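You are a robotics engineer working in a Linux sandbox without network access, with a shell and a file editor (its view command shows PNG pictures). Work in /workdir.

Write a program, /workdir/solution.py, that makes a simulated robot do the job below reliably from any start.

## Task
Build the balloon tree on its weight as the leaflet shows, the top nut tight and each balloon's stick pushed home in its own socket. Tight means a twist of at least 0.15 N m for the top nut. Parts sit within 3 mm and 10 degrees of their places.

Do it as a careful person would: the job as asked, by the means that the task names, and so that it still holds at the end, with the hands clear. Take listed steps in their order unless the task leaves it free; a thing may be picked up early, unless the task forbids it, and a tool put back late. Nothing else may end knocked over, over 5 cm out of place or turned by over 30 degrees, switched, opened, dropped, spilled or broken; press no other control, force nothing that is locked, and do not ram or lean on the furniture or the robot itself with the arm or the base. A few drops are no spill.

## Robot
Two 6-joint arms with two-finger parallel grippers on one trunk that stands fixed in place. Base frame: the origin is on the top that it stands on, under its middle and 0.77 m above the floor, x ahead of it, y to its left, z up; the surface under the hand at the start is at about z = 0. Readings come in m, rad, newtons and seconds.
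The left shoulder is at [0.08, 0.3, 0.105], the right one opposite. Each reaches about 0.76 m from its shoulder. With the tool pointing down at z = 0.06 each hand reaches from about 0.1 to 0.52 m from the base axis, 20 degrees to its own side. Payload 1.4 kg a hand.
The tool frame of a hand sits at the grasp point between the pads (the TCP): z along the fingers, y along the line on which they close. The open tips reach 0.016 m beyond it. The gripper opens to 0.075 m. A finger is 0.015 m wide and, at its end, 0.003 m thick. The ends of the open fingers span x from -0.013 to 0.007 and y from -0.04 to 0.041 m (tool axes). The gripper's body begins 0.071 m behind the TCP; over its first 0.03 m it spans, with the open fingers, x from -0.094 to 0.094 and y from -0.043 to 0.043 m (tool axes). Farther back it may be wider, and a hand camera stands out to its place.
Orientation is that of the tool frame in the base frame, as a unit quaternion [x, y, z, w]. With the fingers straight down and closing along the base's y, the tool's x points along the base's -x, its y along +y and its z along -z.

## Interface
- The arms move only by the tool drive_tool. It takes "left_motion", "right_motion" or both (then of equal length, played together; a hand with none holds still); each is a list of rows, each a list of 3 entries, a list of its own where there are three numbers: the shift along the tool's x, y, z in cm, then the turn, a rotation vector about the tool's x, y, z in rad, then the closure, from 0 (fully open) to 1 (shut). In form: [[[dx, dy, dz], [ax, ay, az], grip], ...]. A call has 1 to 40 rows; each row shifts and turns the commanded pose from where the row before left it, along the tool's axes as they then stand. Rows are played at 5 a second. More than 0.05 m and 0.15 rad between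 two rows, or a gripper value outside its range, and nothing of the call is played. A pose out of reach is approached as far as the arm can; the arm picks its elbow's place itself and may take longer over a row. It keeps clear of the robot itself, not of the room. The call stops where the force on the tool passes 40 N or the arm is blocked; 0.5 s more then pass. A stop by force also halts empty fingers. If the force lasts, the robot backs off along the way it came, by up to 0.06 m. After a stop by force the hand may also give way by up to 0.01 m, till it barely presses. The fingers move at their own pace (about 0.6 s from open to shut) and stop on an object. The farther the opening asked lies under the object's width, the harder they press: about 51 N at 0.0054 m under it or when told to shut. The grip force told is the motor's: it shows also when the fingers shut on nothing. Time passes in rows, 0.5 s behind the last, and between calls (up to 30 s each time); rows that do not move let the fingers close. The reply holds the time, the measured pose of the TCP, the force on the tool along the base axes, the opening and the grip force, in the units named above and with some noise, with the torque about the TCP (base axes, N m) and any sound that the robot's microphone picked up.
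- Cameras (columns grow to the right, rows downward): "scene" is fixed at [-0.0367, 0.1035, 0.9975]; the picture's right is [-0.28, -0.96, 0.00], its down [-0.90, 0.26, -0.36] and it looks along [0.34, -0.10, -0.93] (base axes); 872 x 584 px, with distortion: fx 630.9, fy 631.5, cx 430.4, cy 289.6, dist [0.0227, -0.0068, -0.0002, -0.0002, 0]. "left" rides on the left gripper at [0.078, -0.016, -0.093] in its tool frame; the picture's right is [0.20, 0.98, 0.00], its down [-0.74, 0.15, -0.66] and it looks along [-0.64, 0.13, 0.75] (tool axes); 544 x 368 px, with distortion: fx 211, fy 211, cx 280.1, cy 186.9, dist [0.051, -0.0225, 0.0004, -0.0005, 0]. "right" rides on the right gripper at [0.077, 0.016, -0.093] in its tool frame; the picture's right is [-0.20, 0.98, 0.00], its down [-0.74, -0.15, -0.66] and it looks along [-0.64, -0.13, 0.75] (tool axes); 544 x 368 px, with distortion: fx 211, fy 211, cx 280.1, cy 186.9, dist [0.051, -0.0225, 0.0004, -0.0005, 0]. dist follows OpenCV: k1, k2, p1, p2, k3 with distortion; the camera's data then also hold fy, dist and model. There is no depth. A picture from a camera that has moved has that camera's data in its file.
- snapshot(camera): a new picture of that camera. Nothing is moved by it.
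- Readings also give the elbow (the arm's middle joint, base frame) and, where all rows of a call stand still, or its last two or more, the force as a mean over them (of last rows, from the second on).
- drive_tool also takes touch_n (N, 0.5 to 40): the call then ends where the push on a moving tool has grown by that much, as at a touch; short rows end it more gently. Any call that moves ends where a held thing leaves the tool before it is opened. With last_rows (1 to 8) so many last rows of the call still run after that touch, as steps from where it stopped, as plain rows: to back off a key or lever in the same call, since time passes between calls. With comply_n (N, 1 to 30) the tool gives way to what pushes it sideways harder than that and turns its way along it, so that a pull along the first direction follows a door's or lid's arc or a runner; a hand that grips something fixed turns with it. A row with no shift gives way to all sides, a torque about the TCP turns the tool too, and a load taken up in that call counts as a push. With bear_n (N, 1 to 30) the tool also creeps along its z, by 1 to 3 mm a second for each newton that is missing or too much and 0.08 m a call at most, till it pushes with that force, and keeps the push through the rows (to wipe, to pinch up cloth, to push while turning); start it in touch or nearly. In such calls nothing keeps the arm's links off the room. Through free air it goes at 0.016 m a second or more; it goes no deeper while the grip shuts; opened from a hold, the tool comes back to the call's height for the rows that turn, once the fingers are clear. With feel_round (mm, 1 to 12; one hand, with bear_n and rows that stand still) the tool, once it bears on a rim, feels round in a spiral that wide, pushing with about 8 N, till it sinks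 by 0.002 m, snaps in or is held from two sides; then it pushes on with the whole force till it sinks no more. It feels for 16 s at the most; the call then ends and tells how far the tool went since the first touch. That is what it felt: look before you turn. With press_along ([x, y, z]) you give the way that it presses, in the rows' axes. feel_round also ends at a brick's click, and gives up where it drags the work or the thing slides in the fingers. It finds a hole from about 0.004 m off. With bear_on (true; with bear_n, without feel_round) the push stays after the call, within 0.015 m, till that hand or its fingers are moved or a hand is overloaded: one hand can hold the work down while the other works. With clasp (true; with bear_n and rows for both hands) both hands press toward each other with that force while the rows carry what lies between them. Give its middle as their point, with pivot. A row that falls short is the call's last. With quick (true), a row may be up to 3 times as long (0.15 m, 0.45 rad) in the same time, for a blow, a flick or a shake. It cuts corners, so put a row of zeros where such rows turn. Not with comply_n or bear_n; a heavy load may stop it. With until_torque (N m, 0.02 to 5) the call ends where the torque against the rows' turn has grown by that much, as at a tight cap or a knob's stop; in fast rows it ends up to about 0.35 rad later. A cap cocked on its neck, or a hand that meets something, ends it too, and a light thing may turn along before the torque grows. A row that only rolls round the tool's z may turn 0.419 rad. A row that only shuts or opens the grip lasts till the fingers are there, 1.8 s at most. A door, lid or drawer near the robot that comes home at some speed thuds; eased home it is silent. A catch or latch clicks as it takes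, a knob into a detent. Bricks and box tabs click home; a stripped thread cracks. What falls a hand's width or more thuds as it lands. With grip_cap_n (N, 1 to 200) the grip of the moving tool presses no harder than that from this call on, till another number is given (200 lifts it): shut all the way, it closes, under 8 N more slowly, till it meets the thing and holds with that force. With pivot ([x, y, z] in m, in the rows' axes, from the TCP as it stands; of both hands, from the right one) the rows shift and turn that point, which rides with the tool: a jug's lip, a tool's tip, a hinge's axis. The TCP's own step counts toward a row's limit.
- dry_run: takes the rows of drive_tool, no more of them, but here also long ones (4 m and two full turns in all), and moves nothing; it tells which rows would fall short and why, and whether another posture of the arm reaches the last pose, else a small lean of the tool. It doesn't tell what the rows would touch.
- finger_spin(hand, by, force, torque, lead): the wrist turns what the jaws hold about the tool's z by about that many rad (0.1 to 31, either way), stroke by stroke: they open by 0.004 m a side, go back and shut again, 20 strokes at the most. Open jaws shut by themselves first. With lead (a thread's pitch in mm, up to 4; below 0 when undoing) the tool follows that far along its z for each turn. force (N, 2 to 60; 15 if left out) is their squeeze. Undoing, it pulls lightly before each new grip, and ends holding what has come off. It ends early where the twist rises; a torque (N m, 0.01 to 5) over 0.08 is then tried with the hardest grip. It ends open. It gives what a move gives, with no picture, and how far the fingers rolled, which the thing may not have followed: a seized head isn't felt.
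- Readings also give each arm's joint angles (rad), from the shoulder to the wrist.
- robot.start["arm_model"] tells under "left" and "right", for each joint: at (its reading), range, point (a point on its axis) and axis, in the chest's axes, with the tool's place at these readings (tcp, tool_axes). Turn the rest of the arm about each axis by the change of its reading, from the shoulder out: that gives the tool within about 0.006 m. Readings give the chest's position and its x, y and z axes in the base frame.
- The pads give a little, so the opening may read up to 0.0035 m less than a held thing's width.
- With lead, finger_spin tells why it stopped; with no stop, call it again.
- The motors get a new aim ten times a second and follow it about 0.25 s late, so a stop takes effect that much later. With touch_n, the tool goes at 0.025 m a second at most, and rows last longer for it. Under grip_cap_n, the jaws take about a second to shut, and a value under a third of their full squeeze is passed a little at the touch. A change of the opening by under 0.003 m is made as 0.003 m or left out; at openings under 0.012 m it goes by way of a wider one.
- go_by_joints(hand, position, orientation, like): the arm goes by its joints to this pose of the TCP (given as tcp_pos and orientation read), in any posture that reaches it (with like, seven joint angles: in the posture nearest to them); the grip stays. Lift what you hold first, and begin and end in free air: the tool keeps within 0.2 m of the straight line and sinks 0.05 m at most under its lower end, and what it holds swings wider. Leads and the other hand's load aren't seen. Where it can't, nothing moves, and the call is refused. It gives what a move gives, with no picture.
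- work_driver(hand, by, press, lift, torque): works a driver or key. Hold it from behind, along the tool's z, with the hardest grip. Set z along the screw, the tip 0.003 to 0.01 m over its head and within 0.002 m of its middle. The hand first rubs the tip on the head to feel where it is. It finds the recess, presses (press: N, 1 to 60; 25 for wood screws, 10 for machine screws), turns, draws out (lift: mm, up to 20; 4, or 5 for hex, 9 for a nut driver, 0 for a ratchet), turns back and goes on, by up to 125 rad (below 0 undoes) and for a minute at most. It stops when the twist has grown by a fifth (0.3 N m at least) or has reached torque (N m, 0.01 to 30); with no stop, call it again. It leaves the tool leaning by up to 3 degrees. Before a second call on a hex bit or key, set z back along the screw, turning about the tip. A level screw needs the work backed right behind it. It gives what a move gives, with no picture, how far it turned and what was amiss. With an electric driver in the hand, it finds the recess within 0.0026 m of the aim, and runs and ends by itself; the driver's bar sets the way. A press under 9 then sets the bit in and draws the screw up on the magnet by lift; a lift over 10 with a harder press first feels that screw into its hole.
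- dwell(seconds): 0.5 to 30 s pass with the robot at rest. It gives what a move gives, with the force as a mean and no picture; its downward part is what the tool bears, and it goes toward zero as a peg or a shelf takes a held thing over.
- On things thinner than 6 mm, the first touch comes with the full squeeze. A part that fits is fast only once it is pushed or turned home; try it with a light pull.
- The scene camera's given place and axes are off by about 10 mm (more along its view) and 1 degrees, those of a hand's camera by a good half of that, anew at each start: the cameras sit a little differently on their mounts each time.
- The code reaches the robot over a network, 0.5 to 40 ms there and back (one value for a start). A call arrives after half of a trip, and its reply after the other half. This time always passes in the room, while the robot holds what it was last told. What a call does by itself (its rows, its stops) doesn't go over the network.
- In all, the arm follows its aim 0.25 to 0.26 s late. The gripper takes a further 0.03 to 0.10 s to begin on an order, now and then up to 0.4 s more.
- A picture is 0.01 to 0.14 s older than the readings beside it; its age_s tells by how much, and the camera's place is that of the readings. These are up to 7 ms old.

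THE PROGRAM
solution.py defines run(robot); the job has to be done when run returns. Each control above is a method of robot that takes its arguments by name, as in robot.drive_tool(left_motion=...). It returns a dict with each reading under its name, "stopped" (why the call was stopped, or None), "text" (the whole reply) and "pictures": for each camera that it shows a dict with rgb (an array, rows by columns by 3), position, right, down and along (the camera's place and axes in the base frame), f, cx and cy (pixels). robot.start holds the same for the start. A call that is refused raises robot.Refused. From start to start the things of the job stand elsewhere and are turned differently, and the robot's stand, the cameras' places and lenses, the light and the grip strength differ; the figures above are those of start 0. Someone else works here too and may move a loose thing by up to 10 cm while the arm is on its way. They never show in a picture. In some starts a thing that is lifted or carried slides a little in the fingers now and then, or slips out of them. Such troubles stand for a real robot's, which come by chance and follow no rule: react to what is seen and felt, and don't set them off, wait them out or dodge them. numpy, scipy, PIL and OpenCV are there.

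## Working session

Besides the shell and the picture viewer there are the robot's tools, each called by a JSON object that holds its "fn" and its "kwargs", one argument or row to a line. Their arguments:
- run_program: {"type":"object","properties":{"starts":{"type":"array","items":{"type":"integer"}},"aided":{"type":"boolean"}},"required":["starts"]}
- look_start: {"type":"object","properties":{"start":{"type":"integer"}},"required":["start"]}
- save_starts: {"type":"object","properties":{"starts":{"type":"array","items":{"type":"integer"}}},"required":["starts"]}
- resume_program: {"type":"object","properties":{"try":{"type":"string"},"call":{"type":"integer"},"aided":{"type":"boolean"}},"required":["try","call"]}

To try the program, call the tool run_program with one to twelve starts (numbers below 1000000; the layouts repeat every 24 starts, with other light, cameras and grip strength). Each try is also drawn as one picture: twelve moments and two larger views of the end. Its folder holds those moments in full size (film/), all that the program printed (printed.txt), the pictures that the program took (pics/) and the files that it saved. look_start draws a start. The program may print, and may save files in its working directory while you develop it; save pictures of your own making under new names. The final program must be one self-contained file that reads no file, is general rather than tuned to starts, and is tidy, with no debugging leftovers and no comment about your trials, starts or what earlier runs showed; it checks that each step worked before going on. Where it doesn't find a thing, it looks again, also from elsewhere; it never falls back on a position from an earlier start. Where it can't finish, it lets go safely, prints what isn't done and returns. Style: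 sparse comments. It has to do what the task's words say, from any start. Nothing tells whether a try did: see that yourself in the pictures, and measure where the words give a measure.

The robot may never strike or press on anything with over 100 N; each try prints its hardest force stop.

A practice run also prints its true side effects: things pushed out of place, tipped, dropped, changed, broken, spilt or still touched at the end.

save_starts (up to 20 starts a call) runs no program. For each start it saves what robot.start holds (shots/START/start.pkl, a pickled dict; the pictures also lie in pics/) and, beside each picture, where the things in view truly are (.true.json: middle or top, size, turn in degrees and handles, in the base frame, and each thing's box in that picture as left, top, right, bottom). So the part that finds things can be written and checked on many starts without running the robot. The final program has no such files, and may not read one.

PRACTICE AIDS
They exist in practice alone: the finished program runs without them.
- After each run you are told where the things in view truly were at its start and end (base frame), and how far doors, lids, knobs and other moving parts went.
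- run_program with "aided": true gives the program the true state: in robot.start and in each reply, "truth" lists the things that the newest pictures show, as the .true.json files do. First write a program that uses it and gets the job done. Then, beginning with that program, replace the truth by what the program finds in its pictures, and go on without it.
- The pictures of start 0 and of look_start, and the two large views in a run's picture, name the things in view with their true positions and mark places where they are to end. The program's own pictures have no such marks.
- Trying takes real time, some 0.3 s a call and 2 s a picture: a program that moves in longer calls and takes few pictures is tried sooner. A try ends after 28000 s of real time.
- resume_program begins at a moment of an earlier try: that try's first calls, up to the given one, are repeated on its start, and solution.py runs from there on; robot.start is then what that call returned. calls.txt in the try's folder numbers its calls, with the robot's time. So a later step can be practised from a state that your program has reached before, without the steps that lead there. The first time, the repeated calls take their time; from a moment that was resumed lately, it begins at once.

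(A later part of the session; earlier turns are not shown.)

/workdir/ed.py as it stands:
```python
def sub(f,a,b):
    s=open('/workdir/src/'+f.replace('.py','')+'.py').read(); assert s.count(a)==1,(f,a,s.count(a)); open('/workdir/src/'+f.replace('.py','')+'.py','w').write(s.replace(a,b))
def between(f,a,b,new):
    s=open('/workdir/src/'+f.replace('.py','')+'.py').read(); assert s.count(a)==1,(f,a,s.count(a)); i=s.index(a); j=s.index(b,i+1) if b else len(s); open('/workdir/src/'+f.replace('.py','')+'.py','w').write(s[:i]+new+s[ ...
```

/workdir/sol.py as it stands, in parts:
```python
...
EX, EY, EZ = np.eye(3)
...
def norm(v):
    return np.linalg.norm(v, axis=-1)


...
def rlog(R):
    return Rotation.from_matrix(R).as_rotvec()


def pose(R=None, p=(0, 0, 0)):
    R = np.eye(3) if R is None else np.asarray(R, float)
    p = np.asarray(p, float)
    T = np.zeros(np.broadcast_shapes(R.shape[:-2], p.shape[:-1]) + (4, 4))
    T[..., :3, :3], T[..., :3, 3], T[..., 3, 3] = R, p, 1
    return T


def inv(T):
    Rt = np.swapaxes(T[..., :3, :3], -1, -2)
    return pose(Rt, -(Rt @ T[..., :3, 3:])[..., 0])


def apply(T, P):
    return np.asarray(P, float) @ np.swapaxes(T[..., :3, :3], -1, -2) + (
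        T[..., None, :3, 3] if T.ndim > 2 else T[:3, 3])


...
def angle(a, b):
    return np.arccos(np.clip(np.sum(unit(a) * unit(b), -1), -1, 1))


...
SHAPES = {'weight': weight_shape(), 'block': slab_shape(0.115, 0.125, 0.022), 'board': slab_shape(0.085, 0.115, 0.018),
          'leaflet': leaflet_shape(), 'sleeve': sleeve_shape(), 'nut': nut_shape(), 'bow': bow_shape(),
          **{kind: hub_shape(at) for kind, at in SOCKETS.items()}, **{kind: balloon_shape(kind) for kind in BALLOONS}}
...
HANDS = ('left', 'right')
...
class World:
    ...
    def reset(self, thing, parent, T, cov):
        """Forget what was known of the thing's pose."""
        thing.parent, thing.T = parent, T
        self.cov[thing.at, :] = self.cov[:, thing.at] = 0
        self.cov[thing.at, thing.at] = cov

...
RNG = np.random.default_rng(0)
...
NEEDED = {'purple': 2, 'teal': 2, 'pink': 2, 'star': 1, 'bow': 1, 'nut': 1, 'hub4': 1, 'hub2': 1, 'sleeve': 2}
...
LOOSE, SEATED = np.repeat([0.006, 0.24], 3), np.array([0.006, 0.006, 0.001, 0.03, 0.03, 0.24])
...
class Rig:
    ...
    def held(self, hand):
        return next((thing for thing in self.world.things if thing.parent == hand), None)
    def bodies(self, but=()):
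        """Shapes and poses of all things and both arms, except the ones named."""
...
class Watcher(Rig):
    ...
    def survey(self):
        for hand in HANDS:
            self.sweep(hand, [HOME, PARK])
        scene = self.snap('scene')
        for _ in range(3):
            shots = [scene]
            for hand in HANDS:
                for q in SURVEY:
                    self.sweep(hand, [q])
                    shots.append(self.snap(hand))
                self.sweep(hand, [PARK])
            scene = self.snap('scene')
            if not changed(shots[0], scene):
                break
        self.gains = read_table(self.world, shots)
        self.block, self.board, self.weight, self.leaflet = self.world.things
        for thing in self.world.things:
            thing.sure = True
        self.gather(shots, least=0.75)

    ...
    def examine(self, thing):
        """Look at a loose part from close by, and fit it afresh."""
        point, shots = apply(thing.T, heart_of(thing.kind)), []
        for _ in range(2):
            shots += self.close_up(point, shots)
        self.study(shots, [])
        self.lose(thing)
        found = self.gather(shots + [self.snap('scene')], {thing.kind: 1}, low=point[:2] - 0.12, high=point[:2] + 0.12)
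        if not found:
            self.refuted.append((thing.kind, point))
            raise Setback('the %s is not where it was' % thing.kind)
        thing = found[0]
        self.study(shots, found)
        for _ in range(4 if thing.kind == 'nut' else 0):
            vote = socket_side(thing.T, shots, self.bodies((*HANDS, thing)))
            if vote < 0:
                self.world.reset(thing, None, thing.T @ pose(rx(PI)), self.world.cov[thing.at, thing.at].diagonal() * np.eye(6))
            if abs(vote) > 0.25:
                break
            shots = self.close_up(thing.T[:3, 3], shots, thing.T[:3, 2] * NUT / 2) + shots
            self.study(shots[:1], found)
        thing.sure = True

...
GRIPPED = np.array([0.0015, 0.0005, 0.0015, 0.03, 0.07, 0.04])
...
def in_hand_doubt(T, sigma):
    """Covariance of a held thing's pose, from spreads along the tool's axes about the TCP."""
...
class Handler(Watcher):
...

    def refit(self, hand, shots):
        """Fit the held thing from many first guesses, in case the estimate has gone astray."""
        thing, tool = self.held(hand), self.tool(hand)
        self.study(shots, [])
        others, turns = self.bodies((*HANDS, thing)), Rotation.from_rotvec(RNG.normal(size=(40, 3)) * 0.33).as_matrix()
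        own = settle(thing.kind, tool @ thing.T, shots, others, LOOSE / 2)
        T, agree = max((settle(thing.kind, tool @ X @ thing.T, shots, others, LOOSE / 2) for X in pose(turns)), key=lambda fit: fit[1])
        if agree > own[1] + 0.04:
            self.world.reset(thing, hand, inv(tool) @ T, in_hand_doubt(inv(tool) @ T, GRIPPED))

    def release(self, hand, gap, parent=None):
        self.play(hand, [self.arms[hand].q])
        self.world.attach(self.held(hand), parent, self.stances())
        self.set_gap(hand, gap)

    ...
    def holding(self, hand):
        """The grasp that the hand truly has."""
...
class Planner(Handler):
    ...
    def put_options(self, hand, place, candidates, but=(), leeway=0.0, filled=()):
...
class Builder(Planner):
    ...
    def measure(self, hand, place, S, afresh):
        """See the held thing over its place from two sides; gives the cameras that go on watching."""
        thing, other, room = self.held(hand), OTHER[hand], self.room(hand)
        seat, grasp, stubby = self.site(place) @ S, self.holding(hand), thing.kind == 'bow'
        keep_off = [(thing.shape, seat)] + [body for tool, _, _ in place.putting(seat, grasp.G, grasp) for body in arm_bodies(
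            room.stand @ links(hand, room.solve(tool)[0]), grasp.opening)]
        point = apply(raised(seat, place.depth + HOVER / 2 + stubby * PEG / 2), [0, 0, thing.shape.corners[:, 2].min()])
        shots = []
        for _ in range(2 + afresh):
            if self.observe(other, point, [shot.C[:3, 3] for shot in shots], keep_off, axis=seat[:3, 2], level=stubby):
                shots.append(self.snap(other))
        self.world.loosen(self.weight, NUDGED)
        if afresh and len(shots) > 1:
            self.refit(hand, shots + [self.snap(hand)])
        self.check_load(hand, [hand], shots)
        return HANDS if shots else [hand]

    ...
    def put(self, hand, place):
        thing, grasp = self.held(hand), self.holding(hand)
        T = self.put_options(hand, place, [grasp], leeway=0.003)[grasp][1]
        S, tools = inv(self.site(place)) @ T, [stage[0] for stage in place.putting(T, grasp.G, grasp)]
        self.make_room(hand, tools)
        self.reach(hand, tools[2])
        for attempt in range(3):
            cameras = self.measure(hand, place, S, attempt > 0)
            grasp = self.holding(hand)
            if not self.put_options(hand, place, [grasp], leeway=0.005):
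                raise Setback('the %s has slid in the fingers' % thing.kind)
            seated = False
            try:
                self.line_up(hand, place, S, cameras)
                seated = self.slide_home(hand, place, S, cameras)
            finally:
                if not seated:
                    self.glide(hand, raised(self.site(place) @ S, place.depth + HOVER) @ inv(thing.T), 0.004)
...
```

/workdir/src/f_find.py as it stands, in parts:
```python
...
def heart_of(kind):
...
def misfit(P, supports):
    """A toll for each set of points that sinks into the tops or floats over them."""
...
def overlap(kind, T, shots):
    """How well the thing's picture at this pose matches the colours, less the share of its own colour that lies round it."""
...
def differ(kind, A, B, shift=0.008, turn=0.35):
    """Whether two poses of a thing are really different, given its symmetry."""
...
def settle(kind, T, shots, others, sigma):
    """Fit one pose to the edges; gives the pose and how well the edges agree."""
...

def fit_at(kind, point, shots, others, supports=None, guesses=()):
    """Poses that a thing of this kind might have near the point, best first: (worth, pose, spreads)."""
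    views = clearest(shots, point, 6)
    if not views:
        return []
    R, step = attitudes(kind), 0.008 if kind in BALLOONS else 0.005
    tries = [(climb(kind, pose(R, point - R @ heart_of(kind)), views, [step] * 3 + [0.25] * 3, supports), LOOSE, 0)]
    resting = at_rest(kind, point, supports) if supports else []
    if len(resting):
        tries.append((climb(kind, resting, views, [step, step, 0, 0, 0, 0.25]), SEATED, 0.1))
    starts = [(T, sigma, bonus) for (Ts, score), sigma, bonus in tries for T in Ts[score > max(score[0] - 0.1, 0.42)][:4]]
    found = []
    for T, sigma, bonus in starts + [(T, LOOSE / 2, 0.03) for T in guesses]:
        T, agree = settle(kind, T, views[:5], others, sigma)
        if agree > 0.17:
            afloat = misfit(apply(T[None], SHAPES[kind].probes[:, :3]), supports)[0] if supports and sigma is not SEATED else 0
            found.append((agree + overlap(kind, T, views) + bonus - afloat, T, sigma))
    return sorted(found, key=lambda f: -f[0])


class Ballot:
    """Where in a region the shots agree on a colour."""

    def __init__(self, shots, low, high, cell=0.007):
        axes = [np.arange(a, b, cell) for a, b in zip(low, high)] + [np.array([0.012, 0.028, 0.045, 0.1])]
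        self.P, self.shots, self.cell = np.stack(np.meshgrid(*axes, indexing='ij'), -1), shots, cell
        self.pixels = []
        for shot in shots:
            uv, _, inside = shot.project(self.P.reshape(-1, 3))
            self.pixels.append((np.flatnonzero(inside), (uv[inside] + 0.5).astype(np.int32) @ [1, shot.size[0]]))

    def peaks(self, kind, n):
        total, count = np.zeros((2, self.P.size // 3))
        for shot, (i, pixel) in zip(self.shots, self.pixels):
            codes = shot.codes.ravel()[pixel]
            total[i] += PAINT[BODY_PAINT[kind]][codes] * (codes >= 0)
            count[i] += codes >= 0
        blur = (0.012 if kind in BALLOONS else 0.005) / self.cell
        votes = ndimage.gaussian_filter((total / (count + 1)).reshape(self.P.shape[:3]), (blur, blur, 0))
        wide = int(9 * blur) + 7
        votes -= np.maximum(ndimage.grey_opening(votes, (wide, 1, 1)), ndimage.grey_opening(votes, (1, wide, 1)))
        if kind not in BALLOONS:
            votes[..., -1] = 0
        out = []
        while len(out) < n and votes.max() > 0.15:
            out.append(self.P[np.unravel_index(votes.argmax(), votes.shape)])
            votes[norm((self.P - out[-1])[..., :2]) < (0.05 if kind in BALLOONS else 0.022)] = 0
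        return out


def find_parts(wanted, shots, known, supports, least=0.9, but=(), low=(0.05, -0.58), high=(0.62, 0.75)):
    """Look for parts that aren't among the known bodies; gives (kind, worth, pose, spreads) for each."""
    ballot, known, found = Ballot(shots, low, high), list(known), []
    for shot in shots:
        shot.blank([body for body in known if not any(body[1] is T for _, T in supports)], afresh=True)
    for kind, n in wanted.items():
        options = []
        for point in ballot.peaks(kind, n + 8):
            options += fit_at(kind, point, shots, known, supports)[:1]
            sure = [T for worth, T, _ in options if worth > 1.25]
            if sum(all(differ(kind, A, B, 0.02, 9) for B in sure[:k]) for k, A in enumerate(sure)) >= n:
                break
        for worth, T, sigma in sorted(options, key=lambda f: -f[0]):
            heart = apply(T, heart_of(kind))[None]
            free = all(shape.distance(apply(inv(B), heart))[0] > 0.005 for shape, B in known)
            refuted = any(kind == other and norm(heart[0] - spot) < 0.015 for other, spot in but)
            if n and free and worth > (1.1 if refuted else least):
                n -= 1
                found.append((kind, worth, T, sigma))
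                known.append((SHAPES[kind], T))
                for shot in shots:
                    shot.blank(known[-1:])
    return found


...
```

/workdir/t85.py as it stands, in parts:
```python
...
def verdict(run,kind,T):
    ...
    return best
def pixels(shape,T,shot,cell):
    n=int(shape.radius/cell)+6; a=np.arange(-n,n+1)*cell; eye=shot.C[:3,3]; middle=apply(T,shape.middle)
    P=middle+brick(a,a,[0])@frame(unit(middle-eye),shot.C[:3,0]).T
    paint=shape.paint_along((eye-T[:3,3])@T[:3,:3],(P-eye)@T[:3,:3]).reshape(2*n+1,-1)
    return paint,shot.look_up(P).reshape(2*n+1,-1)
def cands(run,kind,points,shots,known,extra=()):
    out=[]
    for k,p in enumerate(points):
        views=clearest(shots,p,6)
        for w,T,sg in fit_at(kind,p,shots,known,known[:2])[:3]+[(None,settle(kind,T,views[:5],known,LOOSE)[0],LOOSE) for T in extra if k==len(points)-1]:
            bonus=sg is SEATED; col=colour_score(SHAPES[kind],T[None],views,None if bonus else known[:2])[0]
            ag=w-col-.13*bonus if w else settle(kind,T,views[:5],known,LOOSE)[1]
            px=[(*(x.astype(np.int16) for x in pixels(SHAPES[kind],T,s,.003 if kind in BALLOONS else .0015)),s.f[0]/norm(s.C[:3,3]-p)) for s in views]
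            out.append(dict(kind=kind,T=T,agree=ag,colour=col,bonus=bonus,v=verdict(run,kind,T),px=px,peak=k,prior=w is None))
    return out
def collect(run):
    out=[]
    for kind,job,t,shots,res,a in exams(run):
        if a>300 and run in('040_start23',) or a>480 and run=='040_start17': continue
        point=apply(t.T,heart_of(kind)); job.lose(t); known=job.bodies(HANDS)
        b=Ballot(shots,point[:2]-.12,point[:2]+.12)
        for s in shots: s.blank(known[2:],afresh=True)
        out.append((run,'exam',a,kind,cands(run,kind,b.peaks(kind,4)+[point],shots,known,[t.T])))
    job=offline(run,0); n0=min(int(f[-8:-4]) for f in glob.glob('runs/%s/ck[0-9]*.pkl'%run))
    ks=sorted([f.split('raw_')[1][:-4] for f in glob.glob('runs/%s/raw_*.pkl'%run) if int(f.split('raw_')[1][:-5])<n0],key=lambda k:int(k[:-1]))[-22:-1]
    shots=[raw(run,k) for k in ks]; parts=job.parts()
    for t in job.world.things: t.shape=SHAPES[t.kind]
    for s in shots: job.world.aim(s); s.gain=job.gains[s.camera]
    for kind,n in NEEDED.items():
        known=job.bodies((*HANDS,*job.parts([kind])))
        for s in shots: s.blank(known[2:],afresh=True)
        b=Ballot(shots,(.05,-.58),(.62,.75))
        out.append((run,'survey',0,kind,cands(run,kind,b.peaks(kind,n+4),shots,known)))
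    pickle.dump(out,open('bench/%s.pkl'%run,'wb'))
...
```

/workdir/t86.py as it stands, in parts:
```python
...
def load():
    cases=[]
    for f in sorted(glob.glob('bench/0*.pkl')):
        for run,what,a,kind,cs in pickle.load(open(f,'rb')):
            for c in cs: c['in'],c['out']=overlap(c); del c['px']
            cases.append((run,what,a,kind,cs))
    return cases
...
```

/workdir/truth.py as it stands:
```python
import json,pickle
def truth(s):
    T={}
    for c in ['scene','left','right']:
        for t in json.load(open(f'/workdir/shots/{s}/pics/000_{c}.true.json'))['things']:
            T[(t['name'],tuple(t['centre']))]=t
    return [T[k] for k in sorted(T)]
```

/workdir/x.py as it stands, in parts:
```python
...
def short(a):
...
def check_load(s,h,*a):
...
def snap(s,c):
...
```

View /workdir/v/a.png

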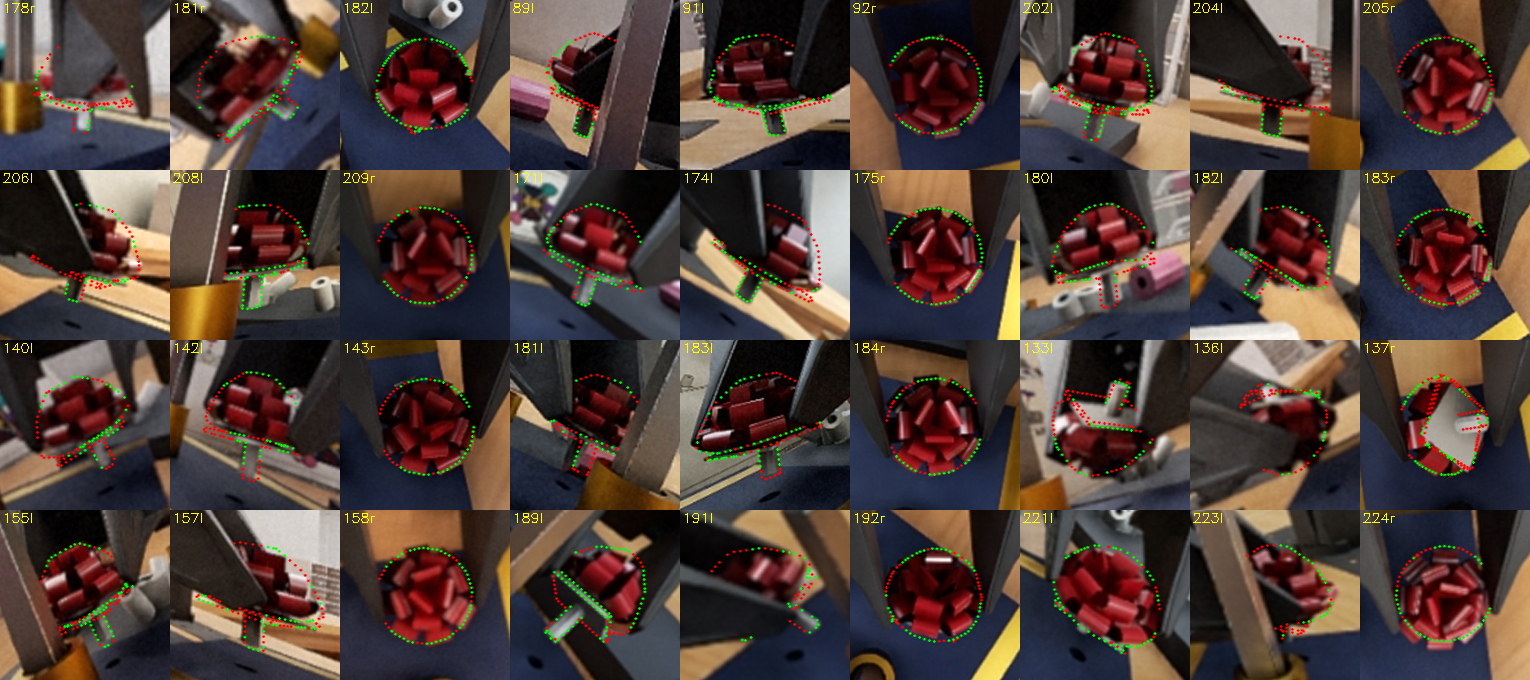

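```bash
cd /workdir && python - <<'E'
from ed import *
between('f_find','''    found = []
    for T, sigma, bonus in starts''','''class Ballot''','''    found = []
    for T, sigma, bonus in starts + [(T, LOOSE / 2, 0) for T in guesses]:
        worth, T = judge(kind, T, views, others, sigma)
        afloat = misfit(apply(T[None], SHAPES[kind].probes[:, :3]), supports)[0] if supports and not bonus else 0
        found.append((worth + bonus - afloat, T, sigma))
    return sorted(found, key=lambda f: -f[0])


''')
sub('f_find','''def fit_at(''','''def judge(kind, T, shots, others, sigma):
    """Settle a pose; gives its worth by edges and colours, and the pose."""
    T, agree = settle(kind, T, shots[:5], others, sigma)
    return agree + overlap(kind, T, shots) if agree > 0.17 else 0, T


def fit_at(''')
sub('f_find','''least=0.9, but=(), low''','''least=0.9, but=(), guesses=(), low''')
sub('f_find','''        options = []
        for point in ballot.peaks(kind, n + 8):
''','''        options = [fit for T in guesses for fit in fit_at(kind, apply(T, heart_of(kind)), shots, known, supports, [T])[:1]]
        for point in ballot.peaks(kind, n + 8):
''')
sub('j_watch','''{thing.kind: 1}, low''','''{thing.kind: 1}, guesses=[thing.T], low''')
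between('k_job','''    def refit(self''','''    def release(self''','''    def refit(self, hand, shots, lead):
        """Fit the held thing afresh; a pose that suits the shots better by the lead replaces the estimate."""
        thing, tool = self.held(hand), self.tool(hand)
        T, others = tool @ thing.T, self.bodies((*HANDS, thing))
        guesses = tool @ pose(Rotation.from_rotvec(RNG.normal(size=(24, 3)) * 0.35).as_matrix()) @ thing.T
        fits = fit_at(thing.kind, apply(T, heart_of(thing.kind)), shots, others, guesses=guesses)
        if fits and fits[0][0] > max(judge(thing.kind, T, shots, others, LOOSE / 2)[0] + lead, 0.75):
            T = inv(tool) @ fits[0][1]
            self.world.reset(thing, hand, T, in_hand_doubt(T, GRIPPED))

''')
sub('m_build','''        if afresh and len(shots) > 1:
            self.refit(hand, shots + [self.snap(hand)])
        self.check_load(hand, [hand], shots)
        return HANDS if shots else [hand]''','''        shots.append(self.snap(hand))
        if len(shots) > 2 and (afresh or stubby):
            self.refit(hand, shots, 0.08 if afresh else 0.17)
        self.check_load(hand, [], shots)
        return HANDS if len(shots) > 1 else [hand]''')
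sub('m_build','''            grasp = self.holding(hand)
            if not self.put_options(hand, place, [grasp], leeway=0.005):''','''            before, grasp = grasp, self.holding(hand)
            if differ(thing.kind, inv(before.G), thing.T, 0.015, 0.3 + (thing.kind == 'bow') * 0) or not self.put_options(hand, place, [grasp], leeway=0.005):''')
sub('m_build','''differ(thing.kind, inv(before.G), thing.T, 0.015, 0.3 + (thing.kind == 'bow') * 0)''','''norm(rlog(before.G[:3, :3] @ thing.T[:3, :3])) > 0.3''')
s=open('t85.py').read()
a=s.index('def pixels'); b=s.index('def collect')
s=s[:a]+'''def cands(run,kind,points,shots,known,extra=()):
    out=[]
    for k,p in enumerate(points):
        for w,T,sg in fit_at(kind,p,shots,known,known[:2],extra if k==len(points)-1 else ())[:4]:
            out.append(dict(kind=kind,T=T,w=w,bonus=sg is SEATED,v=verdict(run,kind,T),peak=k))
    return out
'''+s[b:]
s=s.replace("a>300 and run in('040_start23',) or ","")
open('t85.py','w').write(s)
E
export OMP_NUM_THREADS=1 OPENBLAS_NUM_THREADS=1; rm bench/*; ls -d runs/03[89]_* runs/040_* | sed 's/runs\///' | xargs -P2 -I{} python t85.py {} 2>&1 | tail -5; cat > t87.py <<'E'
from x import *
cases=[c for f in sorted(glob.glob('bench/0*.pkl')) for c in pickle.load(open(f,'rb'))]
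def s(c): return '%.2f%s/t%d'%(c['w'],short(c['T']).replace(' ',',').replace(',,',','),np.degrees(angle(c['T'][:3,2],EZ)))
for what in('survey','exam'):
  for kind in NEEDED:
    R=[];Fs=[];P=[]
    for run,w,a,k,cs in cases:
        if (w,k)!=(what,kind): continue
        for pk in {c['peak'] for c in cs}:
            c=max((c for c in cs if c['peak']==pk),key=lambda c:c['w'])
            if c['v']=='false': Fs.append((c['w'],run[1:3]+run[9:],s(c)))
        r=[c for c in cs if c['v']=='right']; places=[]
        for c in sorted(r,key=lambda c:-c['w']):
            if all(norm(c['T'][:3,3]-o['T'][:3,3])>.03 for o in places): places.append(c)
        if what=='exam': places=places[:1]
        for c in places:
            R.append((round(c['w'],2),run[1:3]+run[9:])); W=[o for o in cs if o['v']=='pose' and norm(apply(o['T'],heart_of(kind))-apply(c['T'],heart_of(kind)))<.03 and angle(o['T'][:3,2],c['T'][:3,2])>.3 and kind not in('nut','sleeve')]
            if W and max(o['w'] for o in W)>c['w']-.03: P.append(run[1:3]+run[9:]+' '+s(c)+' vs '+s(max(W,key=lambda o:o['w'])))
    print(what,kind,'right',' '.join('%.2f(%s)'%r for r in sorted(R)[:4]),'med %.2f'%np.median([r[0] for r in R] or [0]),'\n    false',' '.join('%s:%s'%f[1:] for f in sorted(Fs)[::-1][:5]),*(['\n    close',' ; '.join(P)] if P else []))
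E
python t87.py
```

```text
survey purple right 0.76(3910) 0.77(3910) 1.38(4023) 1.40(382) med 1.52 
    false 381:0.92[,60,195,,9]/t85 389:0.88[172,-70,,9]/t86 3912:0.79[139,,2,14]/t87 3916:0.77[,34,157,,0]/t80 406:0.77[151,121,125]/t153
survey teal right 0.63(3910) 1.00(3919) 1.36(4017) 1.37(382) med 1.54 
    false 3914:1.45[161,731,17]/t75 3916:1.39[209,229,,5]/t2 3916:1.38[208,228,,5]/t2 4017:1.34[564,37,43]/t104 387:1.28[377,504,,2]/t81 
    close 3910 0.63[175,241,,9]/t11 vs 0.77[166,272,10]/t6
survey pink right 0.91(3911) 1.22(383) 1.26(3918) 1.30(385) med 1.45 
    false 388:0.78[153,724,-21]/t15 3916:0.77[306,327,,4]/t25 3919:0.73[241,694,-11]/t21 4020:0.62[170,710,-16]/t7 387:0.61[540,-97,35]/t93 
    close 3911 0.91[330,153,,7]/t18 vs 0.89[341,118,,4]/t0
survey star right 0.76(3910) 1.22(384) 1.36(382) 1.37(4013) med 1.48 
    false 3915:1.02[417,214,45]/t94 384:0.92[318,307,84]/t116 3911:0.86[372,175,91]/t124 406:0.85[445,222,10]/t71 389:0.62[355,248,,4]/t0 
    close 3910 0.76[380,308,,4]/t1 vs 0.78[394,279,-2]/t17
survey bow right 1.28(382) 1.32(4014) 1.32(4023) 1.35(3914) med 1.43 
    false 4020:0.70[,537,-168,,23]/t129 4021:0.66[435,760,11]/t39 382:0.59[195,677,13]/t0 4020:0.58[,532,-161,,21]/t100 388:0.58[180,779,12]/t38
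survey nut right 0.84(406) 1.28(3916) 1.42(388) 1.47(382) med 1.54 
    false 380:0.63[,563,-225,,13]/t89 387:0.60[,534,-225,,17]/t156 4020:0.58[,554,-154,,13]/t89 4013:0.57[,520,-154,,21]/t162 4021:0.57[,539,-170,,17]/t0
survey hub4 right 1.53(406) 1.60(3916) 1.61(385) 1.62(3913) med 1.66 
    false 4013:0.90[494,55,32]/t101 3911:0.78[573,19,,0]/t0 3913:0.56[,521,-251,,3]/t21 389:0.52[506,-30,27]/t178 4021:0.51[,544,-190,,0]/t0
survey hub2 right 1.42(4017) 1.56(406) 1.60(387) 1.60(388) med 1.66 
    false 4017:0.97[524,-47,36]/t105 383:0.81[,499,-297,,19]/t53 3915:0.72[567,74,27]/t143 3919:0.72[521,,3,13]/t87 400:0.68[505,22,13]/t90
survey sleeve right 0.89(3919) 0.91(3916) 0.97(388) 0.99(4013) med 1.25 
    false 382:0.86[460,326,10]/t90 385:0.33[,507,-182,,32]/t35 406:0.10[328,363,10]/t89 406:0.10[320,-91,12]/t0 4023:0.10[607,759,12]/t0
exam purple right 1.41(3918) 1.42(3915) 1.44(3919) 1.45(381) med 1.46 
    false 383:1.48[138,139,12]/t87 406:0.85[245,10,27]/t96 4022:0.83[159,98,-8]/t32 4022:0.73[247,-14,26]/t96 389:0.71[115,-94,49]/t104
exam teal right 0.82(3913) 1.05(4020) 1.18(4020) 1.33(3918) med 1.52 
    false 387:1.67[400,396,,4]/t83 387:1.66[401,396,,4]/t83 385:1.64[483,484,,4]/t83 385:1.64[483,484,,4]/t83 383:1.62[460,-42,,4]/t83
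exam pink right 1.42(3913) med 1.42 
    false 385:1.46[447,31,,5]/t83 385:1.42[448,29,,3]/t83 385:1.31[447,30,,3]/t81 385:1.00[445,33,,6]/t83 385:0.96[449,21,,1]/t83
exam star right 1.27(383) 1.32(3913) 1.33(382) 1.34(383) med 1.43 
    false 382:0.95[439,301,,4]/t0 382:0.90[542,276,14]/t87 3915:0.84[412,202,34]/t89 383:0.78[423,360,10]/t5 384:0.78[383,308,,4]/t0
exam bow right 0.00(382) 1.04(4014) 1.12(382) 1.12(3914) med 1.28 
    false 382:0.95[,139,-384,,12]/t39 382:0.85[,139,-384,,12]/t45 380:0.81[,254,-417,,6]/t111 380:0.79[,262,-399,,13]/t112 382:0.78[,135,-393,,11]/t39
exam nut right 0.10(3912) 1.12(3915) 1.28(388) 1.31(3913) med 1.40 
    false 3916:0.92[,244,-237,,30]/t90 3916:0.92[,243,-241,,29]/t90 4010:0.60[,255,-222,,13]/t80 3911:0.55[,221,-181,,13]/t89 385:0.41[255,-85,31]/t92
exam hub4 right 0.00(3918) 1.34(382) 1.35(4014) 1.37(3919) med 1.47 
    false 3918:1.49[,377,-270,,18]/t0 3918:1.47[,377,-271,,18]/t0 3918:0.85[,373,-271,,18]/t1 3918:0.78[,374,-268,,45]/t179 3911:0.56[,460,-110,,41]/t79
exam hub2 right 0.00(384) 0.00(3911) 0.92(4017) 0.92(4017) med 1.45 
    false 384:1.53[,257,-144,,19]/t2 384:1.52[,257,-144,,19]/t2 3911:1.19[,326,-297,,19]/t2 384:1.02[,255,-144,,43]/t176 3911:0.81[,325,-304,,17]/t1
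exam sleeve right 0.00(381) 0.00(3915) 1.00(3919) 1.05(389) med 1.30 
    false 3915:1.20[,316,-273,,30]/t0 3915:1.19[,315,-273,,30]/t0 3915:1.19[,315,-273,,30]/t0 381:1.12[,273,-210,,30]/t0 3915:1.09[,315,-273,,30]/t0
```

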